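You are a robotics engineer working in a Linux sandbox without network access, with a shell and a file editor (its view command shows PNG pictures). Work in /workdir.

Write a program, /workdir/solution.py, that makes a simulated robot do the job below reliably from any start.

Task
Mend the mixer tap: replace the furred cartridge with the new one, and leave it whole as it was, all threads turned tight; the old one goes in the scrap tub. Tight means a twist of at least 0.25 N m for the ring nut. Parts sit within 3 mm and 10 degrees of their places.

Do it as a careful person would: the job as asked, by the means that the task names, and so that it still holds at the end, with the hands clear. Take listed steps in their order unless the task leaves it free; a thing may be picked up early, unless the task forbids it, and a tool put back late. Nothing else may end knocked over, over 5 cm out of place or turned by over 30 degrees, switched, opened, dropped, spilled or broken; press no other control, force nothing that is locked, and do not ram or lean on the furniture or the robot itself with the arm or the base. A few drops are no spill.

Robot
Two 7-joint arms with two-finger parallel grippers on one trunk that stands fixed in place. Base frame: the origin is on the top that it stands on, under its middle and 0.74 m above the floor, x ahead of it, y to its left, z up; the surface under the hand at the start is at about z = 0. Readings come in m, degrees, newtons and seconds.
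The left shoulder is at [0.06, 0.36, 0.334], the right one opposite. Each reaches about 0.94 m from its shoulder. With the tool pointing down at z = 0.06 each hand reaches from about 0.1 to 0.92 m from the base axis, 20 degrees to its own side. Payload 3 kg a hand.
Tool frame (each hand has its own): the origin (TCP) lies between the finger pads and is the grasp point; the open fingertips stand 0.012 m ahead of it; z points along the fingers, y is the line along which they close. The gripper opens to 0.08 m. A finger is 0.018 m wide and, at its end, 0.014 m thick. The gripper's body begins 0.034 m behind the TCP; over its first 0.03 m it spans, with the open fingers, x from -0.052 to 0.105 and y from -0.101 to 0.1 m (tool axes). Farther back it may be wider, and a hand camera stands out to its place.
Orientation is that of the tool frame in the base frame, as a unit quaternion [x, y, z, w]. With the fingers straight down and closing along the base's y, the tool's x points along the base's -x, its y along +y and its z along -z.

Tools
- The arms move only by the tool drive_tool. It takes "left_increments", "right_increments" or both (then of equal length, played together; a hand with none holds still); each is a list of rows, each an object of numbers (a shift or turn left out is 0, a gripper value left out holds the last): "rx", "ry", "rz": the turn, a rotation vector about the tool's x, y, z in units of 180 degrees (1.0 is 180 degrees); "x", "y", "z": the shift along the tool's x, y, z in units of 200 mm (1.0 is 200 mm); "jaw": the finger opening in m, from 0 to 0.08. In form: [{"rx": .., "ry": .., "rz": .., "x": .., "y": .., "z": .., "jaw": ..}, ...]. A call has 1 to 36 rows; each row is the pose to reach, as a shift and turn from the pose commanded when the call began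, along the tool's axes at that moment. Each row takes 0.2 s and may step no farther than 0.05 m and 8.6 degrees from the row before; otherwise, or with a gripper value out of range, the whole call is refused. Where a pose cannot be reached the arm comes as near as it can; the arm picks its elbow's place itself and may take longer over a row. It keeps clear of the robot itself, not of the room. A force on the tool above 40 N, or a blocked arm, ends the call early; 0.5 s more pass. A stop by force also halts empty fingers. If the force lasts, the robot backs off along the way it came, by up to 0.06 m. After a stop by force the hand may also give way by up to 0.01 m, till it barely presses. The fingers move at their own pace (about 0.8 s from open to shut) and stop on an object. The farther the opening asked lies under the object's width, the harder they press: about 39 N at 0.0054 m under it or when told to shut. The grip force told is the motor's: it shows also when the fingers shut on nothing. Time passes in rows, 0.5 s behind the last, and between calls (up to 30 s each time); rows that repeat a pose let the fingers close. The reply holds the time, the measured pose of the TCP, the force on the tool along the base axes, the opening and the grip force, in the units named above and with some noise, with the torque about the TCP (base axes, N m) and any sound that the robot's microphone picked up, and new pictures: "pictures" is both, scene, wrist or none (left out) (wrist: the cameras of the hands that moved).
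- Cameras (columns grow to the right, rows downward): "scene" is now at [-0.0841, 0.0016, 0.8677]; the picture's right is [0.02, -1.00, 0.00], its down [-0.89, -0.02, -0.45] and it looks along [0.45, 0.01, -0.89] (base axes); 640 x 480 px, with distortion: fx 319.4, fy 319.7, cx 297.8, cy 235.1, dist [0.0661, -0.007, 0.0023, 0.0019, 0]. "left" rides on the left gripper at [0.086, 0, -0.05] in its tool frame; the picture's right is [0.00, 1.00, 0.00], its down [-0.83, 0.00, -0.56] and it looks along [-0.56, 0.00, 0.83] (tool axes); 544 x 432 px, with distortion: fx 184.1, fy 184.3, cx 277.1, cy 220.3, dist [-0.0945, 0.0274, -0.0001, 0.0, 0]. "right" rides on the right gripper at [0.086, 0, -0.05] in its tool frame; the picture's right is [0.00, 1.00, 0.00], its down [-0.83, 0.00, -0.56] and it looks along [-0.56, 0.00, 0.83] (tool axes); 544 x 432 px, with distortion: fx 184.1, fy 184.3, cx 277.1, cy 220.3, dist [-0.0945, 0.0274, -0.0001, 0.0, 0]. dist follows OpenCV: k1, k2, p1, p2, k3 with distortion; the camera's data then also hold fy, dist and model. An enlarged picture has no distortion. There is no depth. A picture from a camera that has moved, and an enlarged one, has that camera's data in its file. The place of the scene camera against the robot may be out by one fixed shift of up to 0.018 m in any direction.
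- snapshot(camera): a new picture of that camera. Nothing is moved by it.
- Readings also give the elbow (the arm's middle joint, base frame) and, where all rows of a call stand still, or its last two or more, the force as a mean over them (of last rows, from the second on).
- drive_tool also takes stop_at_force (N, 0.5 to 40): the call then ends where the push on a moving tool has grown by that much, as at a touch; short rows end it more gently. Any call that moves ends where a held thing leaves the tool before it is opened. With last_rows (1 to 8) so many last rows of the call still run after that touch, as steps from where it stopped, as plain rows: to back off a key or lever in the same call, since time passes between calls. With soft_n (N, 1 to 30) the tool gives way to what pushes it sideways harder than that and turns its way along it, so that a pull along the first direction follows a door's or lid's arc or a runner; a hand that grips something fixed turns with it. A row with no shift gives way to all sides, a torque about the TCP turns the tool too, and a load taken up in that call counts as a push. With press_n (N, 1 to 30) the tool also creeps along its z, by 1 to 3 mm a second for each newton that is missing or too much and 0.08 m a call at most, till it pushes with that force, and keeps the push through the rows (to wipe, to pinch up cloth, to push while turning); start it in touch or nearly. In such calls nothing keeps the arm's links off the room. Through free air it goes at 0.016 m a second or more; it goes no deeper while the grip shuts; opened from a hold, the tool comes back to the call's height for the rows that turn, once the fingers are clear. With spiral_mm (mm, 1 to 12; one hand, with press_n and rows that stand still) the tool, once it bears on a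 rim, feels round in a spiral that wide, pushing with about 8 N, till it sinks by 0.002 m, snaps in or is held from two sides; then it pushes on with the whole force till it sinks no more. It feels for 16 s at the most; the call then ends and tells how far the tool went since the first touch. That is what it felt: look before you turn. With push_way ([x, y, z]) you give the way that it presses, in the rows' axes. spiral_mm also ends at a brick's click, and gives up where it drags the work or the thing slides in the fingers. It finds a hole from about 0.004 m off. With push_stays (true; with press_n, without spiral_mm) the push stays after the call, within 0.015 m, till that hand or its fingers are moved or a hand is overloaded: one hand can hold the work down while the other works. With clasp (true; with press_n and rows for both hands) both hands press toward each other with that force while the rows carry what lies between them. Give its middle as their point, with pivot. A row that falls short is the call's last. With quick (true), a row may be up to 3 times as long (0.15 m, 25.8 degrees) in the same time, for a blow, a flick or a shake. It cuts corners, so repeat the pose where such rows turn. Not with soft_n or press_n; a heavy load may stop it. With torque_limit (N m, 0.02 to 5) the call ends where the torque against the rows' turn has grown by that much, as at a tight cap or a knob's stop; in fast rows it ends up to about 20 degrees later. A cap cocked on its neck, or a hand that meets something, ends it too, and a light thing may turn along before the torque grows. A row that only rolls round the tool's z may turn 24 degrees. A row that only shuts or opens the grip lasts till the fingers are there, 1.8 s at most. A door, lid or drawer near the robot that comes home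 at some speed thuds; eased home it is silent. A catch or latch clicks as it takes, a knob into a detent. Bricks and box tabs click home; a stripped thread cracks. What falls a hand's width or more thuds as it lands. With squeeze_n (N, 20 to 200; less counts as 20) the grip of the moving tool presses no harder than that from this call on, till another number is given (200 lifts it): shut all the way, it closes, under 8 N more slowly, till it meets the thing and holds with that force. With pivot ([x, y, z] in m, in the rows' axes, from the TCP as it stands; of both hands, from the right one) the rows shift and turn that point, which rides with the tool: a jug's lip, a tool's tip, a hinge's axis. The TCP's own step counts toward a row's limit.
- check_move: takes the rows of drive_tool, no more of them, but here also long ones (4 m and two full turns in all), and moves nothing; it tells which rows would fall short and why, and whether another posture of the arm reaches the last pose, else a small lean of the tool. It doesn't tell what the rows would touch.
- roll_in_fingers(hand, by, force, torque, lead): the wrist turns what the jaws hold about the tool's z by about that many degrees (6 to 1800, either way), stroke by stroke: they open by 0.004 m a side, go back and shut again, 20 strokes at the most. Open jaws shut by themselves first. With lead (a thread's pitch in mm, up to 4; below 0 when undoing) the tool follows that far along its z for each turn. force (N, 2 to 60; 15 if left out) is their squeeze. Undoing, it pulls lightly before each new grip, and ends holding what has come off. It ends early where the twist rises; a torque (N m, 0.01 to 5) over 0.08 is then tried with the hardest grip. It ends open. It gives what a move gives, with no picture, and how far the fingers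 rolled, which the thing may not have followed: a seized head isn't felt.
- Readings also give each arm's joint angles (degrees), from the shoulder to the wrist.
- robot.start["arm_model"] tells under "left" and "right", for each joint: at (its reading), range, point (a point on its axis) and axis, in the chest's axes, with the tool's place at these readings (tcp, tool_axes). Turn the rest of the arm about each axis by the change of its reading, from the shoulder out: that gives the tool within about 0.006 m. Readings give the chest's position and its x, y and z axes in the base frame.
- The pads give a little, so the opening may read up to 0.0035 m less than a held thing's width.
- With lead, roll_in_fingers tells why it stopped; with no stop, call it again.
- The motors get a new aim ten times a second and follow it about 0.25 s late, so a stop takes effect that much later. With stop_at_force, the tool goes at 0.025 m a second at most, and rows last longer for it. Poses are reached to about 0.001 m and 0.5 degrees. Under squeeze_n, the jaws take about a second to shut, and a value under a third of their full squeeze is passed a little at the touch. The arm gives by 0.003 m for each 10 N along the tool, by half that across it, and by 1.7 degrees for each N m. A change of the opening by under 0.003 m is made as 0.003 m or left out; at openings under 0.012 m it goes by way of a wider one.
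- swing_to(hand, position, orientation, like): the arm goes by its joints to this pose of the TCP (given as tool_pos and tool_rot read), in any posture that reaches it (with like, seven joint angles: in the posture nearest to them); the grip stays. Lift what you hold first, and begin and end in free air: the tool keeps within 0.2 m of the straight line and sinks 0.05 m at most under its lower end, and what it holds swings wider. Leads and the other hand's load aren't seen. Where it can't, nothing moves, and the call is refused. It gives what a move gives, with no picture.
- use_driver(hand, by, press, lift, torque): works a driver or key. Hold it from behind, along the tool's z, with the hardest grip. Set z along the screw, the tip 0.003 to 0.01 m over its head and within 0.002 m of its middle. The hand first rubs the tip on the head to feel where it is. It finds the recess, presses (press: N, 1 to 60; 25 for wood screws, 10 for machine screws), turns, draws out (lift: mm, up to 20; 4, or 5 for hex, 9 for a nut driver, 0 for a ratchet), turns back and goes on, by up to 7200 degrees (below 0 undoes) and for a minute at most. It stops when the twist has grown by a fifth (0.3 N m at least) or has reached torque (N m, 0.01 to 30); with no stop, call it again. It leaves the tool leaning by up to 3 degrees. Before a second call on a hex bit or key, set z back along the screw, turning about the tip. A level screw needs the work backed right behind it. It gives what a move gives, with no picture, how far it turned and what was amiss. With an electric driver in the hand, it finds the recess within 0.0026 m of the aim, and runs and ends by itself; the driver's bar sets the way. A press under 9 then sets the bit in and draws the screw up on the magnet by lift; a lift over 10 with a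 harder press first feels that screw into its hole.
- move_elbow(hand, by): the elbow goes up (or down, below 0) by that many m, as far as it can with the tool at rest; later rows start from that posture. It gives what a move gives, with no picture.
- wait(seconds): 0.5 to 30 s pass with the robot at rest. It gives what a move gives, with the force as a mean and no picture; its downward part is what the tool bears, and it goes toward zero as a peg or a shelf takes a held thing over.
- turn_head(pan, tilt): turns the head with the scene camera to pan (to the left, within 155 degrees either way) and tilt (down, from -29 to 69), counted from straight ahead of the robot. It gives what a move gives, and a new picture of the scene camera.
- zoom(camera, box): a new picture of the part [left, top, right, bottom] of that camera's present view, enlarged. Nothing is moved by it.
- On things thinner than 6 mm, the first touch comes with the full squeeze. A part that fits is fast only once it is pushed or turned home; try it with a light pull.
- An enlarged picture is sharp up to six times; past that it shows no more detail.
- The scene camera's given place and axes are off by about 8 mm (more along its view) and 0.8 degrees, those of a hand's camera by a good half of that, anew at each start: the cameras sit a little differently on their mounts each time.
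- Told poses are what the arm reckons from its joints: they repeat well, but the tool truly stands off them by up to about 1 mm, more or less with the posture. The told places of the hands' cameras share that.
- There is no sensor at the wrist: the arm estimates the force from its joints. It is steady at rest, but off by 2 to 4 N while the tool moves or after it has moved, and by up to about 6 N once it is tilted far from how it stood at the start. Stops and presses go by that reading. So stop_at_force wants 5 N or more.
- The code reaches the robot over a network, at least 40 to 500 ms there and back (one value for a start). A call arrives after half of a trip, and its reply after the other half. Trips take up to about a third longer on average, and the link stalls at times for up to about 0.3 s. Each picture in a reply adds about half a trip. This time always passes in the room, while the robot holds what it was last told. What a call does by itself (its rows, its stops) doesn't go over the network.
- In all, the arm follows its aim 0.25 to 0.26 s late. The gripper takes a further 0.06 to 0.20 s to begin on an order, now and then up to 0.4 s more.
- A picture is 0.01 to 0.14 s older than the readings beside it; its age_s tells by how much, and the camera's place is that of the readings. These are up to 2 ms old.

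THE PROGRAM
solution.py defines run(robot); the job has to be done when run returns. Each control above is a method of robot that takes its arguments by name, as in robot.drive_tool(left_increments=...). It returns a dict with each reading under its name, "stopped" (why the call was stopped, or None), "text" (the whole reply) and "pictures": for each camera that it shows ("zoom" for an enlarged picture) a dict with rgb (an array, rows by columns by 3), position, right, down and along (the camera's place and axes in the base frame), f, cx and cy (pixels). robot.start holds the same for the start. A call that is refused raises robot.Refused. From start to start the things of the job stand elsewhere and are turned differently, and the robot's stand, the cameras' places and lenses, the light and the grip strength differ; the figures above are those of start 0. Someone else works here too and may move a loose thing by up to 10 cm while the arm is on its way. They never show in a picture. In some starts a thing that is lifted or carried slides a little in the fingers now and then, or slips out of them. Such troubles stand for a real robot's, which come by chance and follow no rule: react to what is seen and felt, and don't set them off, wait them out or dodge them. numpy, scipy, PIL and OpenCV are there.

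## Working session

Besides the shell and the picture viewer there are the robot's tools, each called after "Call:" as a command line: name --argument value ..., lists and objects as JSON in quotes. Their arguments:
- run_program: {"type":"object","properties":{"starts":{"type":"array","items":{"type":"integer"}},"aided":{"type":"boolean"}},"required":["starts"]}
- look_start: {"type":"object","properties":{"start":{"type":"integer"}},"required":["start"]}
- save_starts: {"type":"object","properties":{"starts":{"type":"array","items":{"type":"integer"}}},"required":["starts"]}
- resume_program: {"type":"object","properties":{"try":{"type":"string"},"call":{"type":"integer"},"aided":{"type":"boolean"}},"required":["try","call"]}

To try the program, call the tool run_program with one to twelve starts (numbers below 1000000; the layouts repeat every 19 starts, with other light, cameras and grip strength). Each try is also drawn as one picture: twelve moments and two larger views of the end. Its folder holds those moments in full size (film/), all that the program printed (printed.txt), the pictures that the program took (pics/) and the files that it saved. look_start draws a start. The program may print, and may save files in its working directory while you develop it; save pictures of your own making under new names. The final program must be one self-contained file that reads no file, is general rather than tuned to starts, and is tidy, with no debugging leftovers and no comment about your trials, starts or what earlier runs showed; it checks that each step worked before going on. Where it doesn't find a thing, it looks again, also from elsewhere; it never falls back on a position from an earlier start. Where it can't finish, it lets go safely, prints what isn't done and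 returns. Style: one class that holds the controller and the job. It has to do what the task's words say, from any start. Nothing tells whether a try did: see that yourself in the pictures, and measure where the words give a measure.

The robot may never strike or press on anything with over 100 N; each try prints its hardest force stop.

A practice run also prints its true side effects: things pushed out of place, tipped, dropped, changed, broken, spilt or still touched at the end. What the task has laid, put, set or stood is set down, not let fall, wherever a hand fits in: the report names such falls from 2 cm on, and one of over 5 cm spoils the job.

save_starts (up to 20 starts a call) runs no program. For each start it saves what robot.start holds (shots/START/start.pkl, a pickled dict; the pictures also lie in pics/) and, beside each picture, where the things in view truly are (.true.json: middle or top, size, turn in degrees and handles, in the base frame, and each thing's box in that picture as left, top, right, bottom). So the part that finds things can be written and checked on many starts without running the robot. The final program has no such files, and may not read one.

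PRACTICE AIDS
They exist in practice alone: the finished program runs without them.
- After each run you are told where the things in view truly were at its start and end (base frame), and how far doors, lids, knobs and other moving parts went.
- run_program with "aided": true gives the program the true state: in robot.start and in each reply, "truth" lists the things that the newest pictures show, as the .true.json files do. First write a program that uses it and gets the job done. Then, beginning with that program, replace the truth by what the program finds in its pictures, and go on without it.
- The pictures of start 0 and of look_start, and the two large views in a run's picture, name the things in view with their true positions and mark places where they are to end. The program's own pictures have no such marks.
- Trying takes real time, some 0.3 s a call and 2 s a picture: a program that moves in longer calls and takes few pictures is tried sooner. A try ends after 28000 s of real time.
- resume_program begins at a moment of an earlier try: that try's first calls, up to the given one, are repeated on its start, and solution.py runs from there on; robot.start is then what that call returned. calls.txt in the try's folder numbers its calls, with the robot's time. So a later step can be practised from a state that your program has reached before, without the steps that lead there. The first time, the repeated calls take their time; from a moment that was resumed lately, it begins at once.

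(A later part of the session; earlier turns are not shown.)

```bash
cd /workdir; ls; ls runs | tail -8; wc -l src/*.py; sed -n 1,420p src/tap.py
```

```text
dev
pics
runs
shots
solution.py
src
start0
024_start6
024_start7
024_start8
025_start5
026_start5
027_start5
028_start10
028_start9
   250 src/aid1.py
   245 src/aidlib.py
    90 src/dev.py
    62 src/see1.py
   187 src/see2.py
  1342 src/tap.py
   244 src/v1.py
    33 src/x1.py
    27 src/x2.py
    17 src/x3.py
  2497 total
"""Replaces the cartridge of a mixer tap.

The right arm does the work. Lengths are in m and angles in degrees, save in SHAPES (mm). A place is a 4 x 4 frame;
a part's frame lies in its foot, on its axis, with lug or lever toward -x. A pose of the hand is
[x, y, z, yaw, lean], where lean turns it about the level line along which the fingers close.
"""
from functools import lru_cache

import cv2
import numpy as np
from scipy import ndimage
from scipy.optimize import least_squares
from scipy.spatial import ConvexHull
from scipy.spatial.transform import Rotation


# ---------------------------------------------------------------- geometry

def frame(position=(0, 0, 0), yaw=0.0, pitch=0.0):
    place = np.eye(4)
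    place[:3, :3] = Rotation.from_euler('ZY', [yaw, pitch], degrees=True).as_matrix()
    place[:3, 3] = position
    return place


def nudge(shift, turn):
    place = frame(shift)
    place[:3, :3] = Rotation.from_rotvec(turn).as_matrix()
    return place


def tool_frame(pose):
    return frame(pose[:3], pose[3], 180 + pose[4])


def apply(place, points):
    return np.asarray(points) @ place[:3, :3].T + place[:3, 3]


def within(place, points):
    return (np.asarray(points) - place[:3, 3]) @ place[:3, :3]


def wrap(angle, period=360):
    return (angle + period / 2) % period - period / 2


def yaw_of(place):
    return np.degrees(np.arctan2(-place[0, 1], place[1, 1]))


def tilt_of(place):
    return np.degrees(np.arccos(np.clip(place[2, 2], -1, 1)))


def bearing(position):
    return np.degrees(np.arctan2(position[1] - SHOULDER[1], position[0] - SHOULDER[0]))


def pose_of(place, near=None):
    """The pose of a tool frame, with its yaw wound to the middle of the wrist's range, or to near."""
    yaw = yaw_of(place)
    along = within(frame(yaw=yaw), place[:3, 2])
    near = bearing(place[:3, 3]) + 58 if near is None else near
    return np.r_[place[:3, 3], near + wrap(yaw - near), np.degrees(np.arctan2(-along[0], -along[2]))]


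def raised(pose, by):
    return np.asarray(pose) + [0, 0, by, 0, 0]


def grid(*axes):
    return np.stack(np.meshgrid(*axes, indexing='ij'), -1).reshape(-1, len(axes))


def span(half, step):
    return np.arange(-round(half / step), round(half / step) + 1) * step


def between(start, goals, step, turn):
    """Poses that lead through the goals in even steps."""
    poses = []
    for goal in goals:
        change = np.asarray(goal) - start
        count = max(1, int(np.ceil(max(np.linalg.norm(change[:3]) / step, np.hypot(*change[3:]) / turn) - 1e-6)))
        poses += [start + change * (i + 1) / count for i in range(count)]
        start = poses[-1]
    return poses


def increments(base, poses, jaw=None):
    """Rows for drive_tool that lead from the tool frame base through the poses."""
    rows, last = [], np.zeros(3)
    for pose in poses:
        step = np.linalg.inv(base) @ tool_frame(pose)
        turn = Rotation.from_matrix(step[:3, :3]).as_rotvec() / np.pi
        around = turn - 2 * turn / max(np.linalg.norm(turn), 1e-9)
        last = min(turn, around, key=lambda option: np.linalg.norm(option - last))
        rows.append(dict(zip(('x', 'y', 'z', 'rx', 'ry', 'rz'), map(float, np.r_[step[:3, 3] / 0.2, last]))))
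        if jaw is not None:
            rows[-1]['jaw'] = float(jaw)
    return rows


# ---------------------------------------------------------------- the robot and the things

def lathe(*profile, x=0.0, y=0.0):
    return [(x + r * np.cos(angle), y + r * np.sin(angle), z) for r, z in profile for angle in np.radians(range(0, 360, 10))]


def prism(*profile):
    return [(i * half, j * half, z) for half, z in profile for i in (-1, 1) for j in (-1, 1)]


def slab(half, *profile):
    return [(x, side * half, z) for x, z in profile for side in (-1, 1)]


def cartridge(body, neck):
    return [(body, lathe((17.4, 0), (17.4, 40), (16.7, 41.8))),
            (neck, lathe((12.5, 41.8), (12.5, 56.5), (11.5, 58))),
            (neck, prism((4.5, 58), (4.5, 76.5), (3.5, 79))),
            ('dark', slab(3.5, (-16.5, 31.8), (-20.1, 31.8), (-20.1, 39.5), (-16.5, 39.5)))]


# Each part is a list of convex solids with their tones; a thin solid with no tone is the mouth of a hole.
SHAPES = {
    'old cartridge': cartridge('furred', 'furred'),
    'new cartridge': cartridge('blue', 'white'),
    'nut': [('brass', lathe((24.3, 0), (24.3, 14.5))),
            (None, lathe((13, 14.5), (13, 14.6))), (None, lathe((20, 0), (20, -0.1)))],
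    'dome': [('chrome', lathe((27.8, 0), (27.9, 26.2), (25, 31.1), (15.4, 34))),
             (None, lathe((15.3, 34), (15.3, 34.1))), (None, lathe((26, 0), (26, -0.1)))],
    'ring': [('red', lathe((12.2, 0), (12.2, 10))), (None, lathe((6.65, -0.1), (6.65, 10.1)))],
    'adapter': [('white', prism((7.35, 0.1), (7.35, 11.6))), ('white', prism((7.45, 11.6), (7.45, 13.4), (6.4, 16))),
                (None, prism((4.7, 0.1), (4.7, 0)))],
    'handle': [('chrome', lathe((23, 0), (23, 28), (20, 31))),
               ('chrome', slab(8, (-19, 30), (-19, 21), (-95, 28), (-95, 35))),
               ('red', lathe((2.5, 31), (2.5, 31.1), x=-8, y=4)), ('blue', lathe((2.5, 31), (2.5, 31.1), x=-8, y=-4)),
               (None, prism((8, 0), (8, -0.1)))],
}

# seat: height of the foot on the tap; grip, waist: height over the foot at which it is held, upright and fallen;
# proud: how far over its seat it may first bear; period: the turn after which it looks the same (0: round).
CARTRIDGE = dict(seat=0.095, height=0.079, width=0.0238, grip=0.058, waist=0.051, proud=0.004, period=360)
PARTS = {
    'old cartridge': CARTRIDGE,
    'new cartridge': CARTRIDGE,
    'nut': dict(seat=0.127, height=0.0145, width=0.0480, grip=0.015, waist=0.007, proud=0.010, period=0),
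    'dome': dict(seat=0.118, height=0.034, width=0.0548, grip=0.025, waist=0.014, proud=0.006, period=0),
    'ring': dict(seat=0.153, height=0.010, width=0.0240, grip=0.013, waist=0.005, proud=0.003, period=0),
    'adapter': dict(seat=0.163, height=0.016, width=0.0146, grip=0.016, waist=0.008, proud=0.0095, period=90),
    'handle': dict(seat=0.156, height=0.031, width=0.0458, grip=0.020, waist=0.003, proud=0.007, period=360),
}
COVERS = ['nut', 'dome', 'ring', 'adapter', 'handle']

# The other things, as boxes (x from, x to, y from, y to, bottom, top) in their own frames.
FIXTURES = {
    'tap': [(-0.051, 0.051, -0.066, 0.066, 0, 0.036), (-0.014, 0.014, -0.087, 0.087, 0, 0.03),
            (-0.124, 0, -0.015, 0.015, 0.05, 0.097), (-0.028, 0.028, -0.028, 0.028, 0, 0.118),
            (-0.022, 0.022, -0.022, 0.022, 0, 0.135)],
    'tub': [(-0.066, -0.058, -0.066, 0.066, 0, 0.04), (0.058, 0.066, -0.066, 0.066, 0, 0.04),
            (-0.066, 0.066, -0.066, -0.058, 0, 0.04), (-0.066, 0.066, 0.058, 0.066, 0, 0.04)],
    'leaflet': [(-0.0965 + 0.0134 * i, 0.1, -0.21, 0.21, 0, 0.0265 * (i + 1)) for i in range(10)],
}

SHOULDER = np.array([0.06, -0.36])
MOUNT = np.array([[0, -0.8268, -0.5625, 0.0862], [1, 0, 0, 0], [0, -0.5625, 0.8268, -0.05], [0, 0, 0, 1]])
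FINGERTIPS = np.array([(-0.009, 0, 0.012), (0.009, 0, 0.012)])
HEELS = np.array([(-0.052, 0, -0.0445), (0.105, 0, -0.043)])
BODY = np.r_[grid(span(0.032, 0.016), np.linspace(-0.101, 0.101, 15), [-0.034]),
             grid(np.linspace(-0.052, 0.105, 12), span(0.025, 0.025), [-0.034]),
             grid([-0.052, 0.052, 0.105], [-0.04, 0.04], [-0.1]), grid([-0.032, 0.032], [-0.101, 0.101], [-0.1]),
             grid(span(0.065, 0.065), span(0.065, 0.065), [-0.14, -0.24])]
FOREARM = np.array([(0.16 * np.cos(angle), 0.16 * np.sin(angle), z)
                    for angle in np.radians(range(110, 251, 20)) for z in (0, 0.08)])

CELL = 0.005
CELLS = grid(0.4 + span(0.36, CELL), span(0.56, CELL), [0]).reshape(145, -1, 3)
OUTLOOKS = [(0.3, -0.22), (0.3, 0.08), (0.44, -0.08), (0.32, 0.26), (0.24, -0.06), (0.5, -0.3), (0.45, 0.24)]

FREE = np.eye(6)
LEVEL = FREE[[0, 1, 5]]
FAIR, GOOD = 0.42, 0.52


@lru_cache(maxsize=None)
def model(name):
    """A part's planes for each solid, its edge points (point, way, the normals on both sides) and toned points."""
    planes, edges, spots = [], [], []
    chance = np.random.default_rng(0)
    for tone, solid in SHAPES[name]:
        hull = ConvexHull(np.array(solid) / 1000)
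        planes.append(np.unique(hull.equations.round(7), axis=0))
        normals, triangles = hull.equations[:, :3], hull.points[hull.simplices]
        for (one, corner), other in np.ndenumerate(hull.neighbors):
            if other > one and normals[one] @ normals[other] < 0.9999:
                start, end = np.delete(triangles[one], corner, 0)
                length = np.linalg.norm(end - start)
                count = int(length / 0.0015 + chance.random())
                edges += [(start + (end - start) * (i + 0.5) / count, (end - start) / length, normals[one], normals[other])
                          for i in range(count)]
        if tone:
            area = np.linalg.norm(np.cross(triangles[:, 1] - triangles[:, 0], triangles[:, 2] - triangles[:, 0]), axis=1)
            picked = triangles[chance.choice(len(area), 100, p=area / area.sum())]
            spots.append((tone, (chance.dirichlet([1, 1, 1], 100)[..., None] * picked).sum(1)))
    return planes, np.array(edges), spots


@lru_cache(maxsize=None)
def outline(name):
    """Points that trace a part's outside."""
    solids = [np.array(solid) / 1000 for tone, solid in SHAPES[name] if tone]
    return np.concatenate([solid[::3] if len(solid) > 30 else np.linspace(solid, solid[::-1], 4).reshape(-1, 3)
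                           for solid in solids])


def centre_of(name, place):
    return apply(place, (0, 0, PARTS[name]['height'] / 2))


def turned(name, place, turn):
    """The place turned about the part's centre by a rotation vector in degrees."""
    centre = centre_of(name, place)
    return nudge(centre, np.radians(turn)) @ frame(-centre) @ place


def box_round(name, place):
    """An upright box round a part, and its frame."""
    points = apply(place, outline(name))
    middle, sides, yaw = cv2.minAreaRect((points[:, :2] * 1000).astype(np.float32))
    x, y = np.array(sides) / 2000
    return frame(np.r_[middle, 0] / 1000, yaw), (-x, x, -y, y, points[:, 2].min(), points[:, 2].max())


def rests(name, point):
    """The places in which a part can lie still on a level top at a point, grouped by attitude."""
    attitudes = [(0, 0), (90, 0)] if PARTS[name] is CARTRIDGE or name == 'ring' else [(0, 0), (180, 0), (90, 0)]
    if name == 'handle':
        attitudes = [(0, 0), (178, 0), (90, 99), (90, -99)]
    groups = []
    for pitch, spin in attitudes:
        yaws = range(0, 360 if pitch == 90 else PARTS[name]['period'] or 1, 6 if name == 'handle' else 10)
        places = [frame(yaw=yaw, pitch=pitch) @ frame(yaw=spin) for yaw in yaws]
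        lowest = apply(places[0], outline(name))[:, 2].min()
        groups.append([frame(point - np.r_[centre_of(name, place)[:2], lowest]) @ place for place in places])
    return groups


def landing(name, grasp):
    """How to set a held part down as nearly upright as the hand can lean: the hand's lean and height over the top,
    and the quarter turns that the part then still lacks. The old cartridge is laid as it comes."""
    upright = np.degrees(np.arctan2(grasp[0, 2], -grasp[2, 2]))
    choices = sorted(range(-2, 3), key=lambda turns: abs(wrap(upright - 90 * turns)))
    for turns in choices if name == 'old cartridge' else sorted(choices, key=abs):
        wanted = wrap(upright - 90 * turns)
        for lean in wanted - np.sign(wanted) * np.arange(0, 16, 3):
            hand = tool_frame([0, 0, 0, 0, lean])
            lowest = apply(hand, np.r_[apply(grasp, outline(name)), FINGERTIPS])[:, 2].min()
            if -33 < lean < 72 and apply(hand, HEELS)[:, 2].min() > lowest + 0.002:
                return lean, -lowest, abs(turns)
    return 0.0, -apply(tool_frame(np.zeros(5)), np.r_[apply(grasp, outline(name)), FINGERTIPS])[:, 2].min(), 2


def at_ease(pose):
    """Whether the wrist is within its turn and not cramped against the shoulder."""
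    wrist = apply(tool_frame(pose), (0, 0, -0.21))
    return -86 < pose[3] - bearing(pose) < 200 and np.linalg.norm(wrist[:2] - SHOULDER) > 0.267


# ---------------------------------------------------------------- pictures

def as_picture(shot, camera=None):
    if camera is None:
        camera = frame(shot['position'])
        camera[:3, :3] = np.array([shot['right'], shot['down'], shot['along']]).T
    return dict(rgb=shot['rgb'], camera=camera, focal=np.array([shot['f'], shot.get('fy', shot['f'])]),
                middle=np.array([shot['cx'], shot['cy']]), dist=shot.get('dist'))


def project(picture, points):
    seen = within(picture['camera'], points)
    flat = seen[..., :2] / np.maximum(seen[..., 2:], 1e-3)
    if picture['dist'] is not None:
        square = np.minimum((flat ** 2).sum(-1, keepdims=True), 4)
        flat = flat * (1 + picture['dist'][0] * square + picture['dist'][1] * square ** 2)
    return flat * picture['focal'] + picture['middle']


def scale_at(picture, place):
    """Pixels per m at a place."""
    return picture['focal'][0] / max(within(picture['camera'], place[:3, 3])[2], 0.03)


def sample(image, pixels):
    """The image's values at the pixels; zero outside it."""
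    flat = pixels.reshape(-1, 2).clip(-9, 9999).astype(np.float32)
    values = cv2.remap(image, np.pad(flat, ((0, 1024 - len(flat) % 1024), (0, 0))).reshape(-1, 1024, 2), None, cv2.INTER_LINEAR)
    return values.reshape(-1, *image.shape[2:])[:len(flat)].reshape(pixels.shape[:-1] + image.shape[2:])


def ramp(value, zero, one):
    return np.clip((value - zero) / (one - zero), 0, 1).astype(np.float32)


def light_of(picture):
    return np.log(cv2.GaussianBlur(picture['rgb'].astype(np.float32), (0, 0), 0.8) + 8)


def table_colour(picture):
    seen = sample(light_of(picture), project(picture, grid(np.arange(0.12, 0.42, 0.01), span(0.3, 0.01), [0])))
    return np.median(seen[seen[:, 0] > 0], 0)


def tones(picture):
    """How well each pixel fits each tone, judged against the table's colour, which takes out the camera's cast."""
    if 'tones' not in picture:
        red, green, blue = np.moveaxis(light_of(picture) - picture['table'], -1, 0)
        warm, cool = red - green, blue - red
        neutral = ramp(cool, 0.04, 0.09) * ramp(cool, 0.4, 0.3)
        grain = cv2.blur(abs(green - cv2.GaussianBlur(green, (0, 0), 2)), (3, 3))
        picture['tones'] = dict(
            table=ramp(abs(cool), 0.09, 0.04),
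            bare=ramp(abs(cool), 0.11, 0.06) * ramp(abs(warm), 0.09, 0.05) * ramp(green, -1.1, -0.8) * ramp(grain, 0.05, 0.025),
            wood=ramp(warm, 0.06, 0.14) * ramp(green - blue, 0.02, 0.08) * ramp(warm, 0.5, 0.35),
            grey=ramp(cool, 0.09, 0.15) * ramp(cool, 0.4, 0.3) * ramp(green, -0.05, -0.25),
            pale=ramp(cool, 0.04, 0.09),
            blue=ramp(cool, 0.25, 0.45),
            red=ramp(warm, 0.35, 0.55),
            dark=ramp(green, -0.5, -0.8),
            brass=ramp(cool, -0.4, -0.6) * ramp(warm, 0.45, 0.3),
            white=neutral * ramp(green, -0.6, -0.3),
            chrome=np.maximum(neutral, 0.4 * ramp(abs(cool), 0.1, 0.05)),
            furred=ramp(abs(cool), 0.35, 0.25) * ramp(green, -1, -0.7))
    return picture['tones']


def template(name):
    """Where a large thing shows which tone: (tone, points, weight)."""
    def rim(x, y, z):
        return np.r_[grid([-x, x], span(y, y / 4), [z]), grid(span(x, x / 4), [-y, y], [z])]

    def page(ups, acrosses):
        return np.array([(-0.0965 + 0.134 * up, across, 0.265 * up) for up in ups for across in acrosses])

    if name == 'tub':
        return [('grey', rim(0.057, 0.057, 0.035), 0.4), ('grey', rim(0.035, 0.035, 0.02), 0.3), ('table', rim(0.082, 0.082, 0.02), 0.3)]
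    if name == 'tap':
        return [('wood', rim(0.043, 0.058, 0.035), 0.5), ('wood', rim(0.03, 0.045, 0.035), 0.3), ('table', rim(0.068, 0.083, 0.02), 0.3)]
    ups = np.linspace(0.1, 0.6, 8)
    return [('pale', np.r_[page([0.03], span(0.2, 0.02)), page(ups, [-0.2, 0.2])], 0.4),
            ('table', np.r_[grid([-0.105], span(0.2, 0.02), [0]), page(ups, [-0.22, 0.22])], 0.4),
            ('pale', page(np.linspace(0.1, 0.9, 6), np.linspace(-0.16, 0.16, 6)), 0.24)]


def spot(picture, name, centre, reach):
    """The best score and place of a large thing's template within reach of a centre."""
    place = frame(centre)
    coarse = (span(reach[0], 0.012), span(reach[1], 0.012), span(45, 5 if name == 'leaflet' else 15))
    for xs, ys, yaws in (coarse, (span(0.021, 0.003), span(0.021, 0.003), span(9, 1.5))):
        centres, yaws = grid(xs, ys, [0]) + place[:3, 3], yaws + yaw_of(place)
        scores = np.array([sum(weight * sample(tones(picture)[tone], project(picture, centres[:, None] + apply(frame(yaw=yaw), points))).mean(1)
                               for tone, points, weight in template(name)) for yaw in yaws])
        turn, shift = np.unravel_index(scores.argmax(), scores.shape)
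        place = frame(centres[shift], yaws[turn])
    return scores.max(), place


def in_sight(name, points, eye):
    """Which points of a part no solid of it hides from the eye, all in the part's frame."""
    clear = np.ones(len(points), bool)
    for planes in model(name)[0]:
        slope = (eye - points) @ planes[:, :3].T + 1e-12
        cross = -(points @ planes[:, :3].T + planes[:, 3] + 0.00003) / slope
        clear &= np.where(slope < 0, cross, 0).max(1).clip(0) > np.where(slope > 0, cross, 1).min(1)
    return clear


def contours(picture, name, place):
    """The edge points that a part would show, their pixels and their normals in the picture."""
    eye = within(place, picture['camera'][:3, 3])
    points, ways, one, other = model(name)[1].transpose(1, 0, 2)
    facing = [((eye - points) * normal).sum(1) > 0 for normal in (one, other)]
    shown = (facing[0] != facing[1]) | (facing[0] & ((one * other).sum(1) < 0.93))
    shown[shown] = in_sight(name, points[shown], eye)
    pixels = project(picture, apply(place, points[shown]))
    along = project(picture, apply(place, points[shown] + 0.0002 * ways[shown])) - pixels
    return apply(place, points[shown]), pixels, along[:, ::-1] * [1, -1] / (np.linalg.norm(along, axis=1, keepdims=True) + 1e-9)


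def edginess(picture, blur, pixels, normals):
    """1 where the picture, blurred by so many pixels, has an edge with that normal; -1 where it has one across it."""
    blur = max(0.9, round(blur, 1))
    if blur not in picture:
        light = cv2.GaussianBlur(np.log(picture['rgb'].astype(np.float32) + 20), (0, 0), blur)
        light += 1.5 * (light - light.mean(2, keepdims=True))
        dx, dy = (cv2.Sobel(light, -1, *order, scale=blur / 8) for order in ((1, 0), (0, 1)))
        xx, xy, yy = (dx * dx).sum(2), (dx * dy).sum(2), (dy * dy).sum(2)
        strongest = cv2.dilate(xx + yy, np.ones((2 * int(1.5 * blur) + 1,) * 2, np.uint8))
        picture[blur] = np.dstack([xx - yy, 2 * xy]) / (strongest + 0.025 ** 2)[..., None]
    x, y = normals.T
    return (sample(picture[blur], pixels) * np.c_[x * x - y * y, 2 * x * y]).sum(-1)


def tone_fit(picture, name, place, shifts=np.zeros((1, 3))):
    """How well the picture has a part's tones at a place, for each shift of it."""
    eye, fits = within(place, picture['camera'][:3, 3]), {}
    for tone, points in model(name)[2]:
        points = apply(place, points[in_sight(name, points, eye)][:30])
        seen = sample(tones(picture)[tone], project(picture, points + shifts[:, None]))
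        fits.setdefault(tone, []).append((seen.sum(1) + 1.5) / (len(points) + 3))
    return np.mean([np.mean(fit, 0) for fit in fits.values()], 0)


def quality(pictures, name, place):
    """How well the pictures show a part at a place, from 0 to about 1."""
    scores = []
    for picture in pictures:
        scale = scale_at(picture, place)
        _, pixels, normals = contours(picture, name, place)
```

```bash
cd /workdir; sed -n 420,880p src/tap.py
```

```text
        _, pixels, normals = contours(picture, name, place)
        offsets = span(1, 1 / 3)[:, None, None] * max(0.0004 * scale, 1)
        edges = edginess(picture, 0.0002 * scale, pixels + offsets * normals, normals).max(0).clip(0)
        framed = ((pixels > 0) & (pixels < picture['rgb'].shape[1::-1])).all(1).sum()
        scores.append(edges.sum() / max(framed, 0.6 * len(pixels), 1) * 0.6 * (1 + min(tone_fit(picture, name, place)[0], 0.9)))
    return np.mean(scores)


def refine(pictures, name, place, freedoms):
    """Draws a part's edges onto those of the pictures along the freedoms (rows of shift and turn): score, place."""
    offsets = span(1, 1 / 12)
    stiffness = np.diag(np.where(freedoms[:, 3:].any(1), 0.004, 0.1) ** 2)
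    for reach in (0.003, 0.002, 0.0012, 0.0007, 0.0007):
        centre, rows = centre_of(name, place), []
        for picture in pictures:
            scale = scale_at(picture, place)
            points, pixels, normals = contours(picture, name, place)
            profile = edginess(picture, 0.0002 * scale, pixels + offsets[:, None, None] * normals * reach * scale, normals)
            profile *= np.exp(-offsets ** 2 / 2)[:, None]
            moved = np.array([project(picture, points + 1e-5 * (way[:3] + np.cross(way[3:], points - centre))) for way in freedoms])
            slopes = ((moved - pixels) * normals).sum(-1) / (1e-5 * scale)
            rows.append(np.r_[[offsets[profile.argmax(0)] * reach, profile.max(0).clip(0) ** 2], slopes])
        rows = np.hstack(rows)
        found, trust, slopes, step = rows[0], rows[1], rows[2:], np.zeros(len(freedoms))
        for _ in range(6):
            weight = trust / (1 + ((found - step @ slopes) / (0.35 * reach)) ** 2)
            step = np.linalg.solve(slopes * weight @ slopes.T + stiffness, slopes * weight @ found)
        shift, turn = np.split(step @ freedoms, 2)
        if not PARTS[name]['period']:
            turn -= place[:3, 2] * (turn @ place[:3, 2])
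        place = frame(shift) @ turned(name, place, np.degrees(turn))
    return quality(pictures, name, place), place


def search(pictures, name, places, shifts, freedoms, count=4):
    """The best score and place among the places, each tried at all the shifts in the first picture."""
    picture, found = pictures[0], []
    blur = 0.0012 * scale_at(picture, places[0])
    for place in places:
        points, _, normals = contours(picture, name, place)
        some = slice(None, None, len(points) // 90 + 1)
        scores = edginess(picture, blur, project(picture, points[some] + shifts[:, None]), normals[some]).mean(1)
        scores = scores + 0.4 * tone_fit(picture, name, place, shifts)
        for _ in range(3):
            best = scores.argmax()
            found.append((scores[best], frame(shifts[best]) @ place))
            scores[np.linalg.norm(shifts - shifts[best], axis=1) < 0.005] = -9
    found.sort(key=lambda fit: -fit[0])
    return best_of(refine(pictures, name, place, freedoms) for _, place in found[:count])


def best_of(fits, favourite=None):
    """The fit with the best score; a favourite yields only to a clearly better one."""
    best = max(fits, key=lambda fit: fit[0])
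    return favourite if favourite and favourite[0] > best[0] - 0.04 else best


def identify(pictures, name, point, reach):
    """The best score and place of a part that rests, in any attitude, on the top at about a point."""
    shifts = grid(span(reach, 0.003), span(reach, 0.003), [0])
    fit = best_of(search(pictures, name, places, shifts, LEVEL) for places in rests(name, point))
    if PARTS[name] is CARTRIDGE:
        freedoms = np.r_[LEVEL, [np.r_[0, 0, 0, fit[1][:3, 2]]]]
        fit = best_of(refine(pictures, name, fit[1] @ frame(yaw=spin), freedoms) for spin in range(0, 360, 20))
    return fit


# ---------------------------------------------------------------- the job

class TapMender:
    """Strips the tap, swaps the cartridge and builds the tap up again. A step that fails raises RuntimeError."""

    def __init__(self, robot):
        self.robot = robot
        self.now = dict(robot.start)
        self.aim = self.at = None       # the commanded tool frame and pose
        self.mount = MOUNT              # the hand camera in the tool frame
        self.lens = self.table = None   # a plain picture of the hand camera, and the table's colour in it
        self.bare = np.zeros(CELLS.shape[:2], bool)
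        self.where = {}                 # places of the things that stand somewhere
        self.lost = {}                  # last known points of the parts that are not where they were
        self.on_tap = ['old cartridge'] + COVERS
        self.home = {}                  # heights at which the parts were seen on the whole tap
        self.held = self.grasp = self.grasp_seen = None
        self.resync()

    # ---- readings and motion

    def ask(self, control, **arguments):
        try:
            reply = getattr(self.robot, control)(**arguments)
        except self.robot.Refused as refusal:
            raise RuntimeError(f'{control} was refused: {refusal}') from refusal
        self.now.update({key: value for key, value in reply.items() if key.startswith(('right_', 'left_'))})
        return reply

    def tool(self, hand='right'):
        return nudge(self.now[hand + '_tool_pos'], Rotation.from_quat(self.now[hand + '_tool_rot']).as_rotvec())

    def resync(self):
        self.aim = self.tool()
        self.at = pose_of(self.aim, bearing(self.aim[:3, 3]) + 14 - self.now['right_joint angles'][6])

    def drive(self, *goals, step=0.03, turn=8.0, rest=0, jaw=None, **how):
        """Moves through the goals; tells whether a stop that was asked for ended the move."""
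        poses = between(self.at, goals, step, turn)
        poses += poses[-1:] * rest
        while poses:
            count = 1
            while count < min(36, len(poses)) and abs(poses[count][3] - self.at[3]) < 165:
                count += 1
            batch, poses = poses[:count], poses[count:]
            reply = self.ask('drive_tool', right_increments=increments(self.aim, batch, jaw), **how)
            short = 'out of reach' in reply['text']
            if "on the row's line" in reply['text']:
                self.at = np.r_[batch[-1][:2], self.tool()[2, 3], batch[-1][3:]]
                self.aim = tool_frame(self.at)
            elif reply['stopped'] or short or 'press_n' in how:
                self.resync()
            else:
                self.at, self.aim = batch[-1], tool_frame(batch[-1])
            self.feel_hold(reply)
            if short or (reply['stopped'] and not how):
                raise RuntimeError('the arm was stopped on its way: ' + (reply['stopped'] or 'out of reach'))
            if reply['stopped']:
                return True
        return False

    def feel_hold(self, reply):
        name = self.held
        if name and ('left the tool' in reply['text'] or self.now['right_gripper_width'] < 0.6 * PARTS[name]['width']):
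            self.held, self.lost[name] = None, self.tool()[:3, 3]
            self.ask('wait', seconds=2)
            self.resync()
            raise RuntimeError(f'the {name} slipped out of the fingers')

    def jaws(self, opening, rest=0):
        self.ask('drive_tool', right_increments=[{'jaw': float(opening)}] * (1 + rest))
        return self.now['right_gripper_width']

    def settle(self):
        """Takes out what the tool still stands off its commanded place."""
        goal = self.at
        for _ in range(3):
            error = self.tool()[:3, 3] - goal[:3]
            if np.linalg.norm(error[:2]) < 0.0004 and abs(error[2]) < 0.001:
                break
            self.aim[:3, 3] += 0.7 * error
            self.drive(goal, rest=1)

    def raise_elbow(self):
        """Brings the elbow back over the line from shoulder to hand, from which turning the hand swings it."""
        if abs(within(frame([*SHOULDER, 0], bearing(self.at)), self.now['right_elbow'])[1]) > 0.07:
            goal = self.at
            reply = self.ask('move_elbow', hand='right', by=0.2)
            self.resync()
            self.feel_hold(reply)
            self.drive(goal)

    def follow(self, way, jaw=None):
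        self.drive(*way[:-1], jaw=jaw)
        self.raise_elbow()
        self.drive(way[-1], rest=1)

    def descend(self, pose, near, force, step):
        """Goes straight down toward a pose till the tool bears; tells whether it got as near as asked."""
        for _ in range(6):
            before = self.tool()[2, 3]
            self.drive(raised(pose, -0.003), step=step, stop_at_force=force)
            if self.tool()[2, 3] - pose[2] < near:
                return True
            if before - self.tool()[2, 3] < 0.0007:
                break
        return False

    def reaches(self, goals):
        poses = between(self.at, goals, 1.0, 60)
        poses = poses[::-(len(poses) // 36 + 1)][::-1]
        return 'every row is in reach' in self.ask('check_move', right_increments=increments(self.aim, poses))['text']

    def park_left(self):
        start = self.tool('left')
        here = np.r_[start[:3, 3], yaw_of(start), 0]
        goal = np.array([0.36, 0.86, max(here[2], 0.48), 60, 0])
        poses = between(here, [np.r_[here[:2], goal[2], here[3:]], goal], 0.04, 8)
        self.ask('drive_tool', left_increments=increments(start, poses))

    # ---- keeping clear

    def boxes(self, skip=()):
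        boxes = []
        for name, place in self.where.items():
            if name not in skip:
                boxes += [(place, box) for box in FIXTURES[name]] if name in FIXTURES else [box_round(name, place)]
        return boxes

    def spacing(self, points, skip=()):
        """How far the points lie beside and over each thing's boxes (below 0: within)."""
        beside, over = [np.ones(points.shape[:-1])], [np.ones(points.shape[:-1])]
        for place, (x0, x1, y0, y1, _, top) in self.boxes(skip):
            x, y, z = np.moveaxis(within(place, points), -1, 0)
            x, y = np.maximum(x0 - x, x - x1), np.maximum(y0 - y, y - y1)
            beside.append(np.hypot(x.clip(0), y.clip(0)) + np.maximum(x, y).clip(None, 0))
            over.append(z - top)
        return np.array(beside), np.array(over)

    def hand_points(self, pose, jaw, laden=False):
        fingers = [(x, side * (jaw / 2 + out), z) for x in (-0.009, 0, 0.009) for side in (-1, 1)
                   for out, z in ((0, 0.012), (0.007, 0.012), (0.014, 0.012), (0.02, -0.005), (0.027, -0.02))]
        load = apply(self.grasp, outline(self.held)) if laden and self.held else np.zeros((0, 3))
        hand = tool_frame(pose)
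        return np.r_[apply(hand, np.r_[fingers, BODY, load]), apply(frame(apply(hand, (0, 0, -0.15)), bearing(pose)), FOREARM)]

    def gap(self, pose, jaw, skip=()):
        """The least distance of the hand from the things."""
        beside, over = self.spacing(self.hand_points(pose, jaw), skip)
        return (np.hypot(beside.clip(0), over.clip(0)) + np.maximum(beside, over).clip(None, 0)).min()

    def route(self, goal, then=()):
        """A way to the goal that passes over all things, or None. A load is carried as low as they allow."""
        for via in ([], [np.r_[0.38, -0.08, self.at[2:4], 0], np.r_[0.38, -0.08, goal[2:4], 0]]):
            way = np.array([self.at, *between(self.at, [*via, goal], 0.03, 8)])
            jaw = self.now['right_gripper_width'] if self.held else 0.08
            points = np.array([self.hand_points(pose, jaw, laden=True) for pose in way])
            beside, over = self.spacing(points)
            lift = np.where(beside < 0.02, 0.012 - over, -1).max((0, 2))
            lift = np.maximum(lift, (0.045 if self.held else 0.09) - points[..., 2].min(1))
            heights = ndimage.maximum_filter1d(way[:, 2] + (lift if self.held else lift.clip(0)), 3)
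            way[:, 2] = np.minimum(np.maximum.accumulate(heights), np.maximum.accumulate(heights[::-1])[::-1])
            if way[:, 2].max() < 0.55 and self.reaches([*way, goal, *then]):
                return [*way, goal]
        return None

    def travel(self, goal, jaw=None):
        way = self.route(goal)
        if way is None:
            raise RuntimeError(f'there is no free way to {np.round(goal[:3], 3)}')
        self.follow(way, jaw)

    def support(self, points):
        """The height of the level top under the points: the tap's block, the tub's floor or the table."""
        on_block = (abs(within(self.where['tap'], points)[..., :2]) < (0.05, 0.065)).all(-1)
        in_tub = (abs(within(self.where['tub'], points)[..., :2]) < 0.058).all(-1)
        return np.where(on_block, 0.035, np.where(in_tub, 0.004, 0.0))

    def table_top(self):
        """Each cell's distance from the edge of the table, as far as that has been seen."""
        patches, count = ndimage.label(ndimage.binary_opening(self.bare, iterations=2))
        top = np.zeros(self.bare.shape, np.uint8)
        if count:
            largest = patches == np.bincount(patches.ravel())[1:].argmax() + 1
            cv2.fillConvexPoly(top, cv2.convexHull(cv2.findNonZero(largest.astype(np.uint8))), 1)
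        return ndimage.distance_transform_edt(top) * CELL

    # ---- seeing

    def picture(self, shot):
        return dict(as_picture(shot, self.tool() @ self.mount), table=self.table, tool=self.tool())

    def wide(self):
        self.lens = self.ask('snapshot', camera='right')['pictures']['right']
        if self.table is None:
            self.table = table_colour(self.picture(self.lens))
        return self.picture(self.lens)

    def close(self, point, half):
        """An enlarged picture of what lies within half of a point."""
        whole = self.picture(self.lens)
        size = np.array(whole['rgb'].shape[1::-1])
        reach = np.minimum(max(half * scale_at(whole, frame(point)), 36) * size / size[1], size / 2)
        middle = np.clip(project(whole, point), reach, size - reach)
        box = [int(edge) for edge in (*(middle - reach), *(middle + reach))]
        return self.picture(self.ask('zoom', camera='right', box=box)['pictures']['zoom'])

    def close_up(self, name, place, margin=0.015):
        centre = centre_of(name, place)
        return self.close(centre, min(np.linalg.norm(apply(place, outline(name)) - centre, axis=1).max(), 0.05) + margin)

    def look_down(self, point, height, leans=(0, 15, 30)):
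        """Brings the camera over a point; tells whether it could."""
        turns = sorted(range(-60, 181, 30), key=lambda turn: abs(bearing(point) + turn - self.at[3]))
        for rise, lean, turn in grid((0, 0.05, 0.1), leans, turns):
            pose = np.r_[0, 0, 0, bearing(point) + turn, lean]
            pose[:3] = np.r_[point[:2], height + rise] - apply(tool_frame(pose), self.mount[:3, 3])
            way = at_ease(pose) and self.gap(pose, 0.08) > 0.025 and self.route(pose)
            if way:
                self.follow(way, 0.08)
                return True
        return False

    def in_view(self, picture, points):
        """Which points the picture shows, with no known thing, nor the hand, in front of them."""
        eye, (width, height) = picture['camera'][:3, 3], picture['rgb'].shape[1::-1]
        pixels = project(picture, points)
        shown = ((pixels > 8) & (pixels < (width - 8, 0.59 * height))).all(-1) & (np.linalg.norm(points - eye, axis=-1) < 0.6)
        load = [box_round(self.held, self.tool() @ self.grasp)] if self.held else []
        for place, box in self.boxes() + load:
            start, end = within(place, points[shown]), within(place, eye)
            sides = np.reshape(box, (3, 2)).T + [(-0.008, -0.008, -0.008), (0.008, 0.008, 0.002)]
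            cross = (sides[:, None] - start) / (end - start + 1e-12)
            shown[shown] = cross.min(0).max(1).clip(0) > cross.max(0).min(1).clip(None, 1)
        return shown

    def watch(self):
        """Looks round from where the hand is: notes the bare table, and the loose things that have been moved."""
        picture = self.wide()
        score, tub = spot(picture, 'tub', self.where['tub'][:3, 3], (0.12, 0.12))
        if score > 0.8:
            self.where['tub'] = tub
        for name in [name for name in PARTS if name in self.where and name not in self.on_tap]:
            points = apply(self.where[name], model(name)[2][0][1])
            if sample(tones(picture)['bare'], project(picture, points)).mean() > 0.75:
                self.lose(name)
        shown = self.in_view(picture, CELLS)
        self.bare[shown] = sample(tones(picture)['bare'], project(picture, CELLS[shown])) > 0.5
        return picture

    def lose(self, name):
        self.lost[name] = centre_of(name, self.where.pop(name))
        if name in self.on_tap:
            self.on_tap.remove(name)

    def suspects(self, picture, name):
        """The points of a picture at which something unknown lies, the likeliest for the part first."""
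        tops = self.support(CELLS)
        points = CELLS + (tops[..., None] + 0.008) * [0, 0, 1]
        seen = {tone: sample(fit, project(picture, points)) for tone, fit in tones(picture).items()}
        odd = 1 - np.select([tops > 0.02, tops > 0], [seen['wood'], seen['grey']], seen['bare'])
        clear_of_robot = np.all([np.linalg.norm(CELLS[..., :2] - foot, axis=-1) > radius
                                 for foot, radius in (((0, 0), 0.09), (SHOULDER, 0.13), (SHOULDER * [1, -1], 0.13))], 0)
        odd *= self.in_view(picture, points) & clear_of_robot & (self.table_top() > 0.01)
        size = PARTS[name]['width'] / 3 / CELL
        odd = ndimage.gaussian_filter(odd * (0.15 + seen[SHAPES[name][0][0]]), size)
        peaks = (odd == ndimage.maximum_filter(odd, 9)) & (odd > 0.06)
        points = points[peaks] - [0, 0, 0.008]
        likely = odd[peaks] / (1 + (np.linalg.norm(points[:, :2] - self.lost[name][:2], axis=1) / 0.25) ** 2)
        return points[np.argsort(-likely)[:4]]

    def inspect(self, name, point, earlier=(), expected=None):
        """Looks down on a point and notes the part's place if it lies there; returns the pictures that show it."""
        if not self.look_down(point, point[2] + PARTS[name]['height'] + 0.13):
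            return []
        pictures = [self.close(point + [0, 0, 0.01], 0.1 if name == 'handle' else PARTS[name]['height'] / 2 + 0.04), *earlier]
        fit = None if expected is None else refine(pictures, name, expected, LEVEL)
        if fit is None or fit[0] < 0.66 or PARTS[name] is CARTRIDGE:
            fit = best_of([identify(pictures, name, point, 0.018)], fit)
        if len(pictures) > 1:
            fit = best_of([refine(pictures, name, fit[1], FREE)], fit)
        if fit[0] < GOOD:
            return []
        self.where[name] = fit[1]
        self.lost.pop(name, None)
        return pictures

    def find(self, name):
        """Finds a loose part, first where it was and then from one outlook after the other."""
        if name in self.where:
            place = self.where[name]
            pictures = self.inspect(name, self.under(name, place), expected=place)
            if pictures:
                return pictures
            self.lose(name)
        last = self.lost[name]
        if last[2] > 0.1 and np.linalg.norm(within(self.where['tap'], last)[:2]) < 0.05 and self.find_on_tap(name):
            return []
        outlooks = sorted(OUTLOOKS, key=lambda outlook: np.linalg.norm(outlook - last[:2]))
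        for outlook, height in [(last[:2], 0.33)] + [(outlook, 0.4) for outlook in outlooks]:
            if not self.look_down(outlook, height, (20, 30, 0)):
                continue
            points = self.suspects(self.watch(), name)
            for place, picture in self.sift(name, [(point, 0.06 if name == 'handle' else 0.03) for point in points]):
                pictures = self.inspect(name, self.under(name, place), [picture])
                if pictures:
                    return pictures
        floor = self.where['tub'][:3, 3] + [0, 0, 0.004]
        if self.look_down(floor, 0.22):
            for place, picture in self.sift(name, [(floor, 0.048)]):
                pictures = self.inspect(name, self.under(name, place), [picture])
                if pictures:
                    return pictures
        raise RuntimeError(f'the {name} is nowhere to be seen')

    def sift(self, name, regions):
        """Enlarges each region (point, reach); returns the places and pictures that may show the part, best first."""
        found = []
        for point, reach in regions:
            picture = self.close(point + [0, 0, 0.01], reach + PARTS[name]['height'] / 2 + 0.02)
            found.append((*identify([picture], name, point, reach), picture))
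            if found[-1][0] > 0.65:
                break
        return [(place, picture) for score, place, picture in sorted(found, key=lambda fit: -fit[0]) if score > FAIR]

    def under(self, name, place):
        centre = centre_of(name, place)
        return np.r_[centre[:2], self.support(centre)]

    def find_on_tap(self, name):
        """Whether the part has come to rest on the tap, seated or not."""
        seat, pictures = self.seat(name), []
        for yaw in (90, 0):
            self.travel(np.r_[apply(seat @ frame(yaw=yaw), (0.02, 0, 0))[:2], 0.26, yaw_of(seat) + yaw, 0], 0.08)
            pictures.insert(0, self.close_up(name, seat, 0.04))
        period = PARTS[name]['period']
        places = [seat @ frame(yaw=yaw) for yaw in range(0, period or 1, 10)]
        score, place = search(pictures, name, places, grid(span(0.009, 0.003), span(0.009, 0.003), np.arange(0, 0.05, 0.003)), FREE, 8)
        if score > GOOD:
            self.where[name] = place
            self.on_tap.append(name)
            del self.lost[name]
        return score > GOOD

    def look(self, name, earlier=()):
        """Measures a part anew from where the hand is; tells whether it lies about where it was."""
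        place, on_tap = self.where[name], name in self.on_tap
        pictures = [self.close_up(name, place), *earlier]
        freedoms = FREE[[2, 5]] if on_tap else FREE[[0, 1, 2, 5]] if earlier else LEVEL
        shifts = grid([0], [0], span(0.012, 0.002)) if on_tap else grid(span(0.009, 0.003), span(0.009, 0.003), [0])
        score, seen = best_of([search(pictures, name, [place], shifts, freedoms, 3)], refine(pictures, name, place, freedoms))
        if score > FAIR:
            self.where[name] = seen
        else:
            self.lose(name)
        return score > FAIR

    def see_grasp(self):
        """The held part's place in the tool frame, as the camera shows it."""
        name, tool = self.held, self.tool()
        place = tool @ self.grasp_seen
        pictures = [self.close_up(name, place)]
        x, y, z = tool[:3, :3].T
        freedoms = [(*x, 0, 0, 0), (*y, 0, 0, 0), (*z, 0, 0, 0), (0, 0, 0, *y)]
        spins = [0]
        if PARTS[name]['period'] == 360:
            freedoms, spins = freedoms + [(0, 0, 0, *place[:3, 2])], span(20, 10)
        places = [turned(name, place, pitch * y) @ frame(yaw=spin) for pitch in span(24, 8) for spin in spins]
        shifts = grid(span(0.012, 0.003), span(0.012, 0.003)) @ [x, z]
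        freedoms = np.array(freedoms)
        score, place = best_of([search(pictures, name, places, shifts, freedoms)], refine(pictures, name, place, freedoms))
        if score < FAIR:
            raise RuntimeError(f'the {name} does not show in the fingers as it should')
        return np.linalg.inv(tool) @ place

    def check_grasp(self):
        """Follows the held part if it has slid in the fingers; tells whether it has."""
        seen = self.see_grasp()
        camera = dict(camera=self.mount, focal=0.1, middle=0, dist=None)
        shift = project(camera, apply(seen, outline(self.held))) - project(camera, apply(self.grasp_seen, outline(self.held)))
        slid = np.linalg.norm(shift, axis=1).mean() > 0.0005
        if slid:
            self.grasp, self.grasp_seen = seen @ np.linalg.inv(self.grasp_seen) @ self.grasp, seen
        return slid

    # ---- taking and setting down

    def seat(self, name):
        return self.where['tap'] @ frame((0, 0, PARTS[name]['seat']))

    def opening(self, name):
        return min(0.08, PARTS[name]['width'] + 0.024)

    def hover(self, name, place, pose):
```

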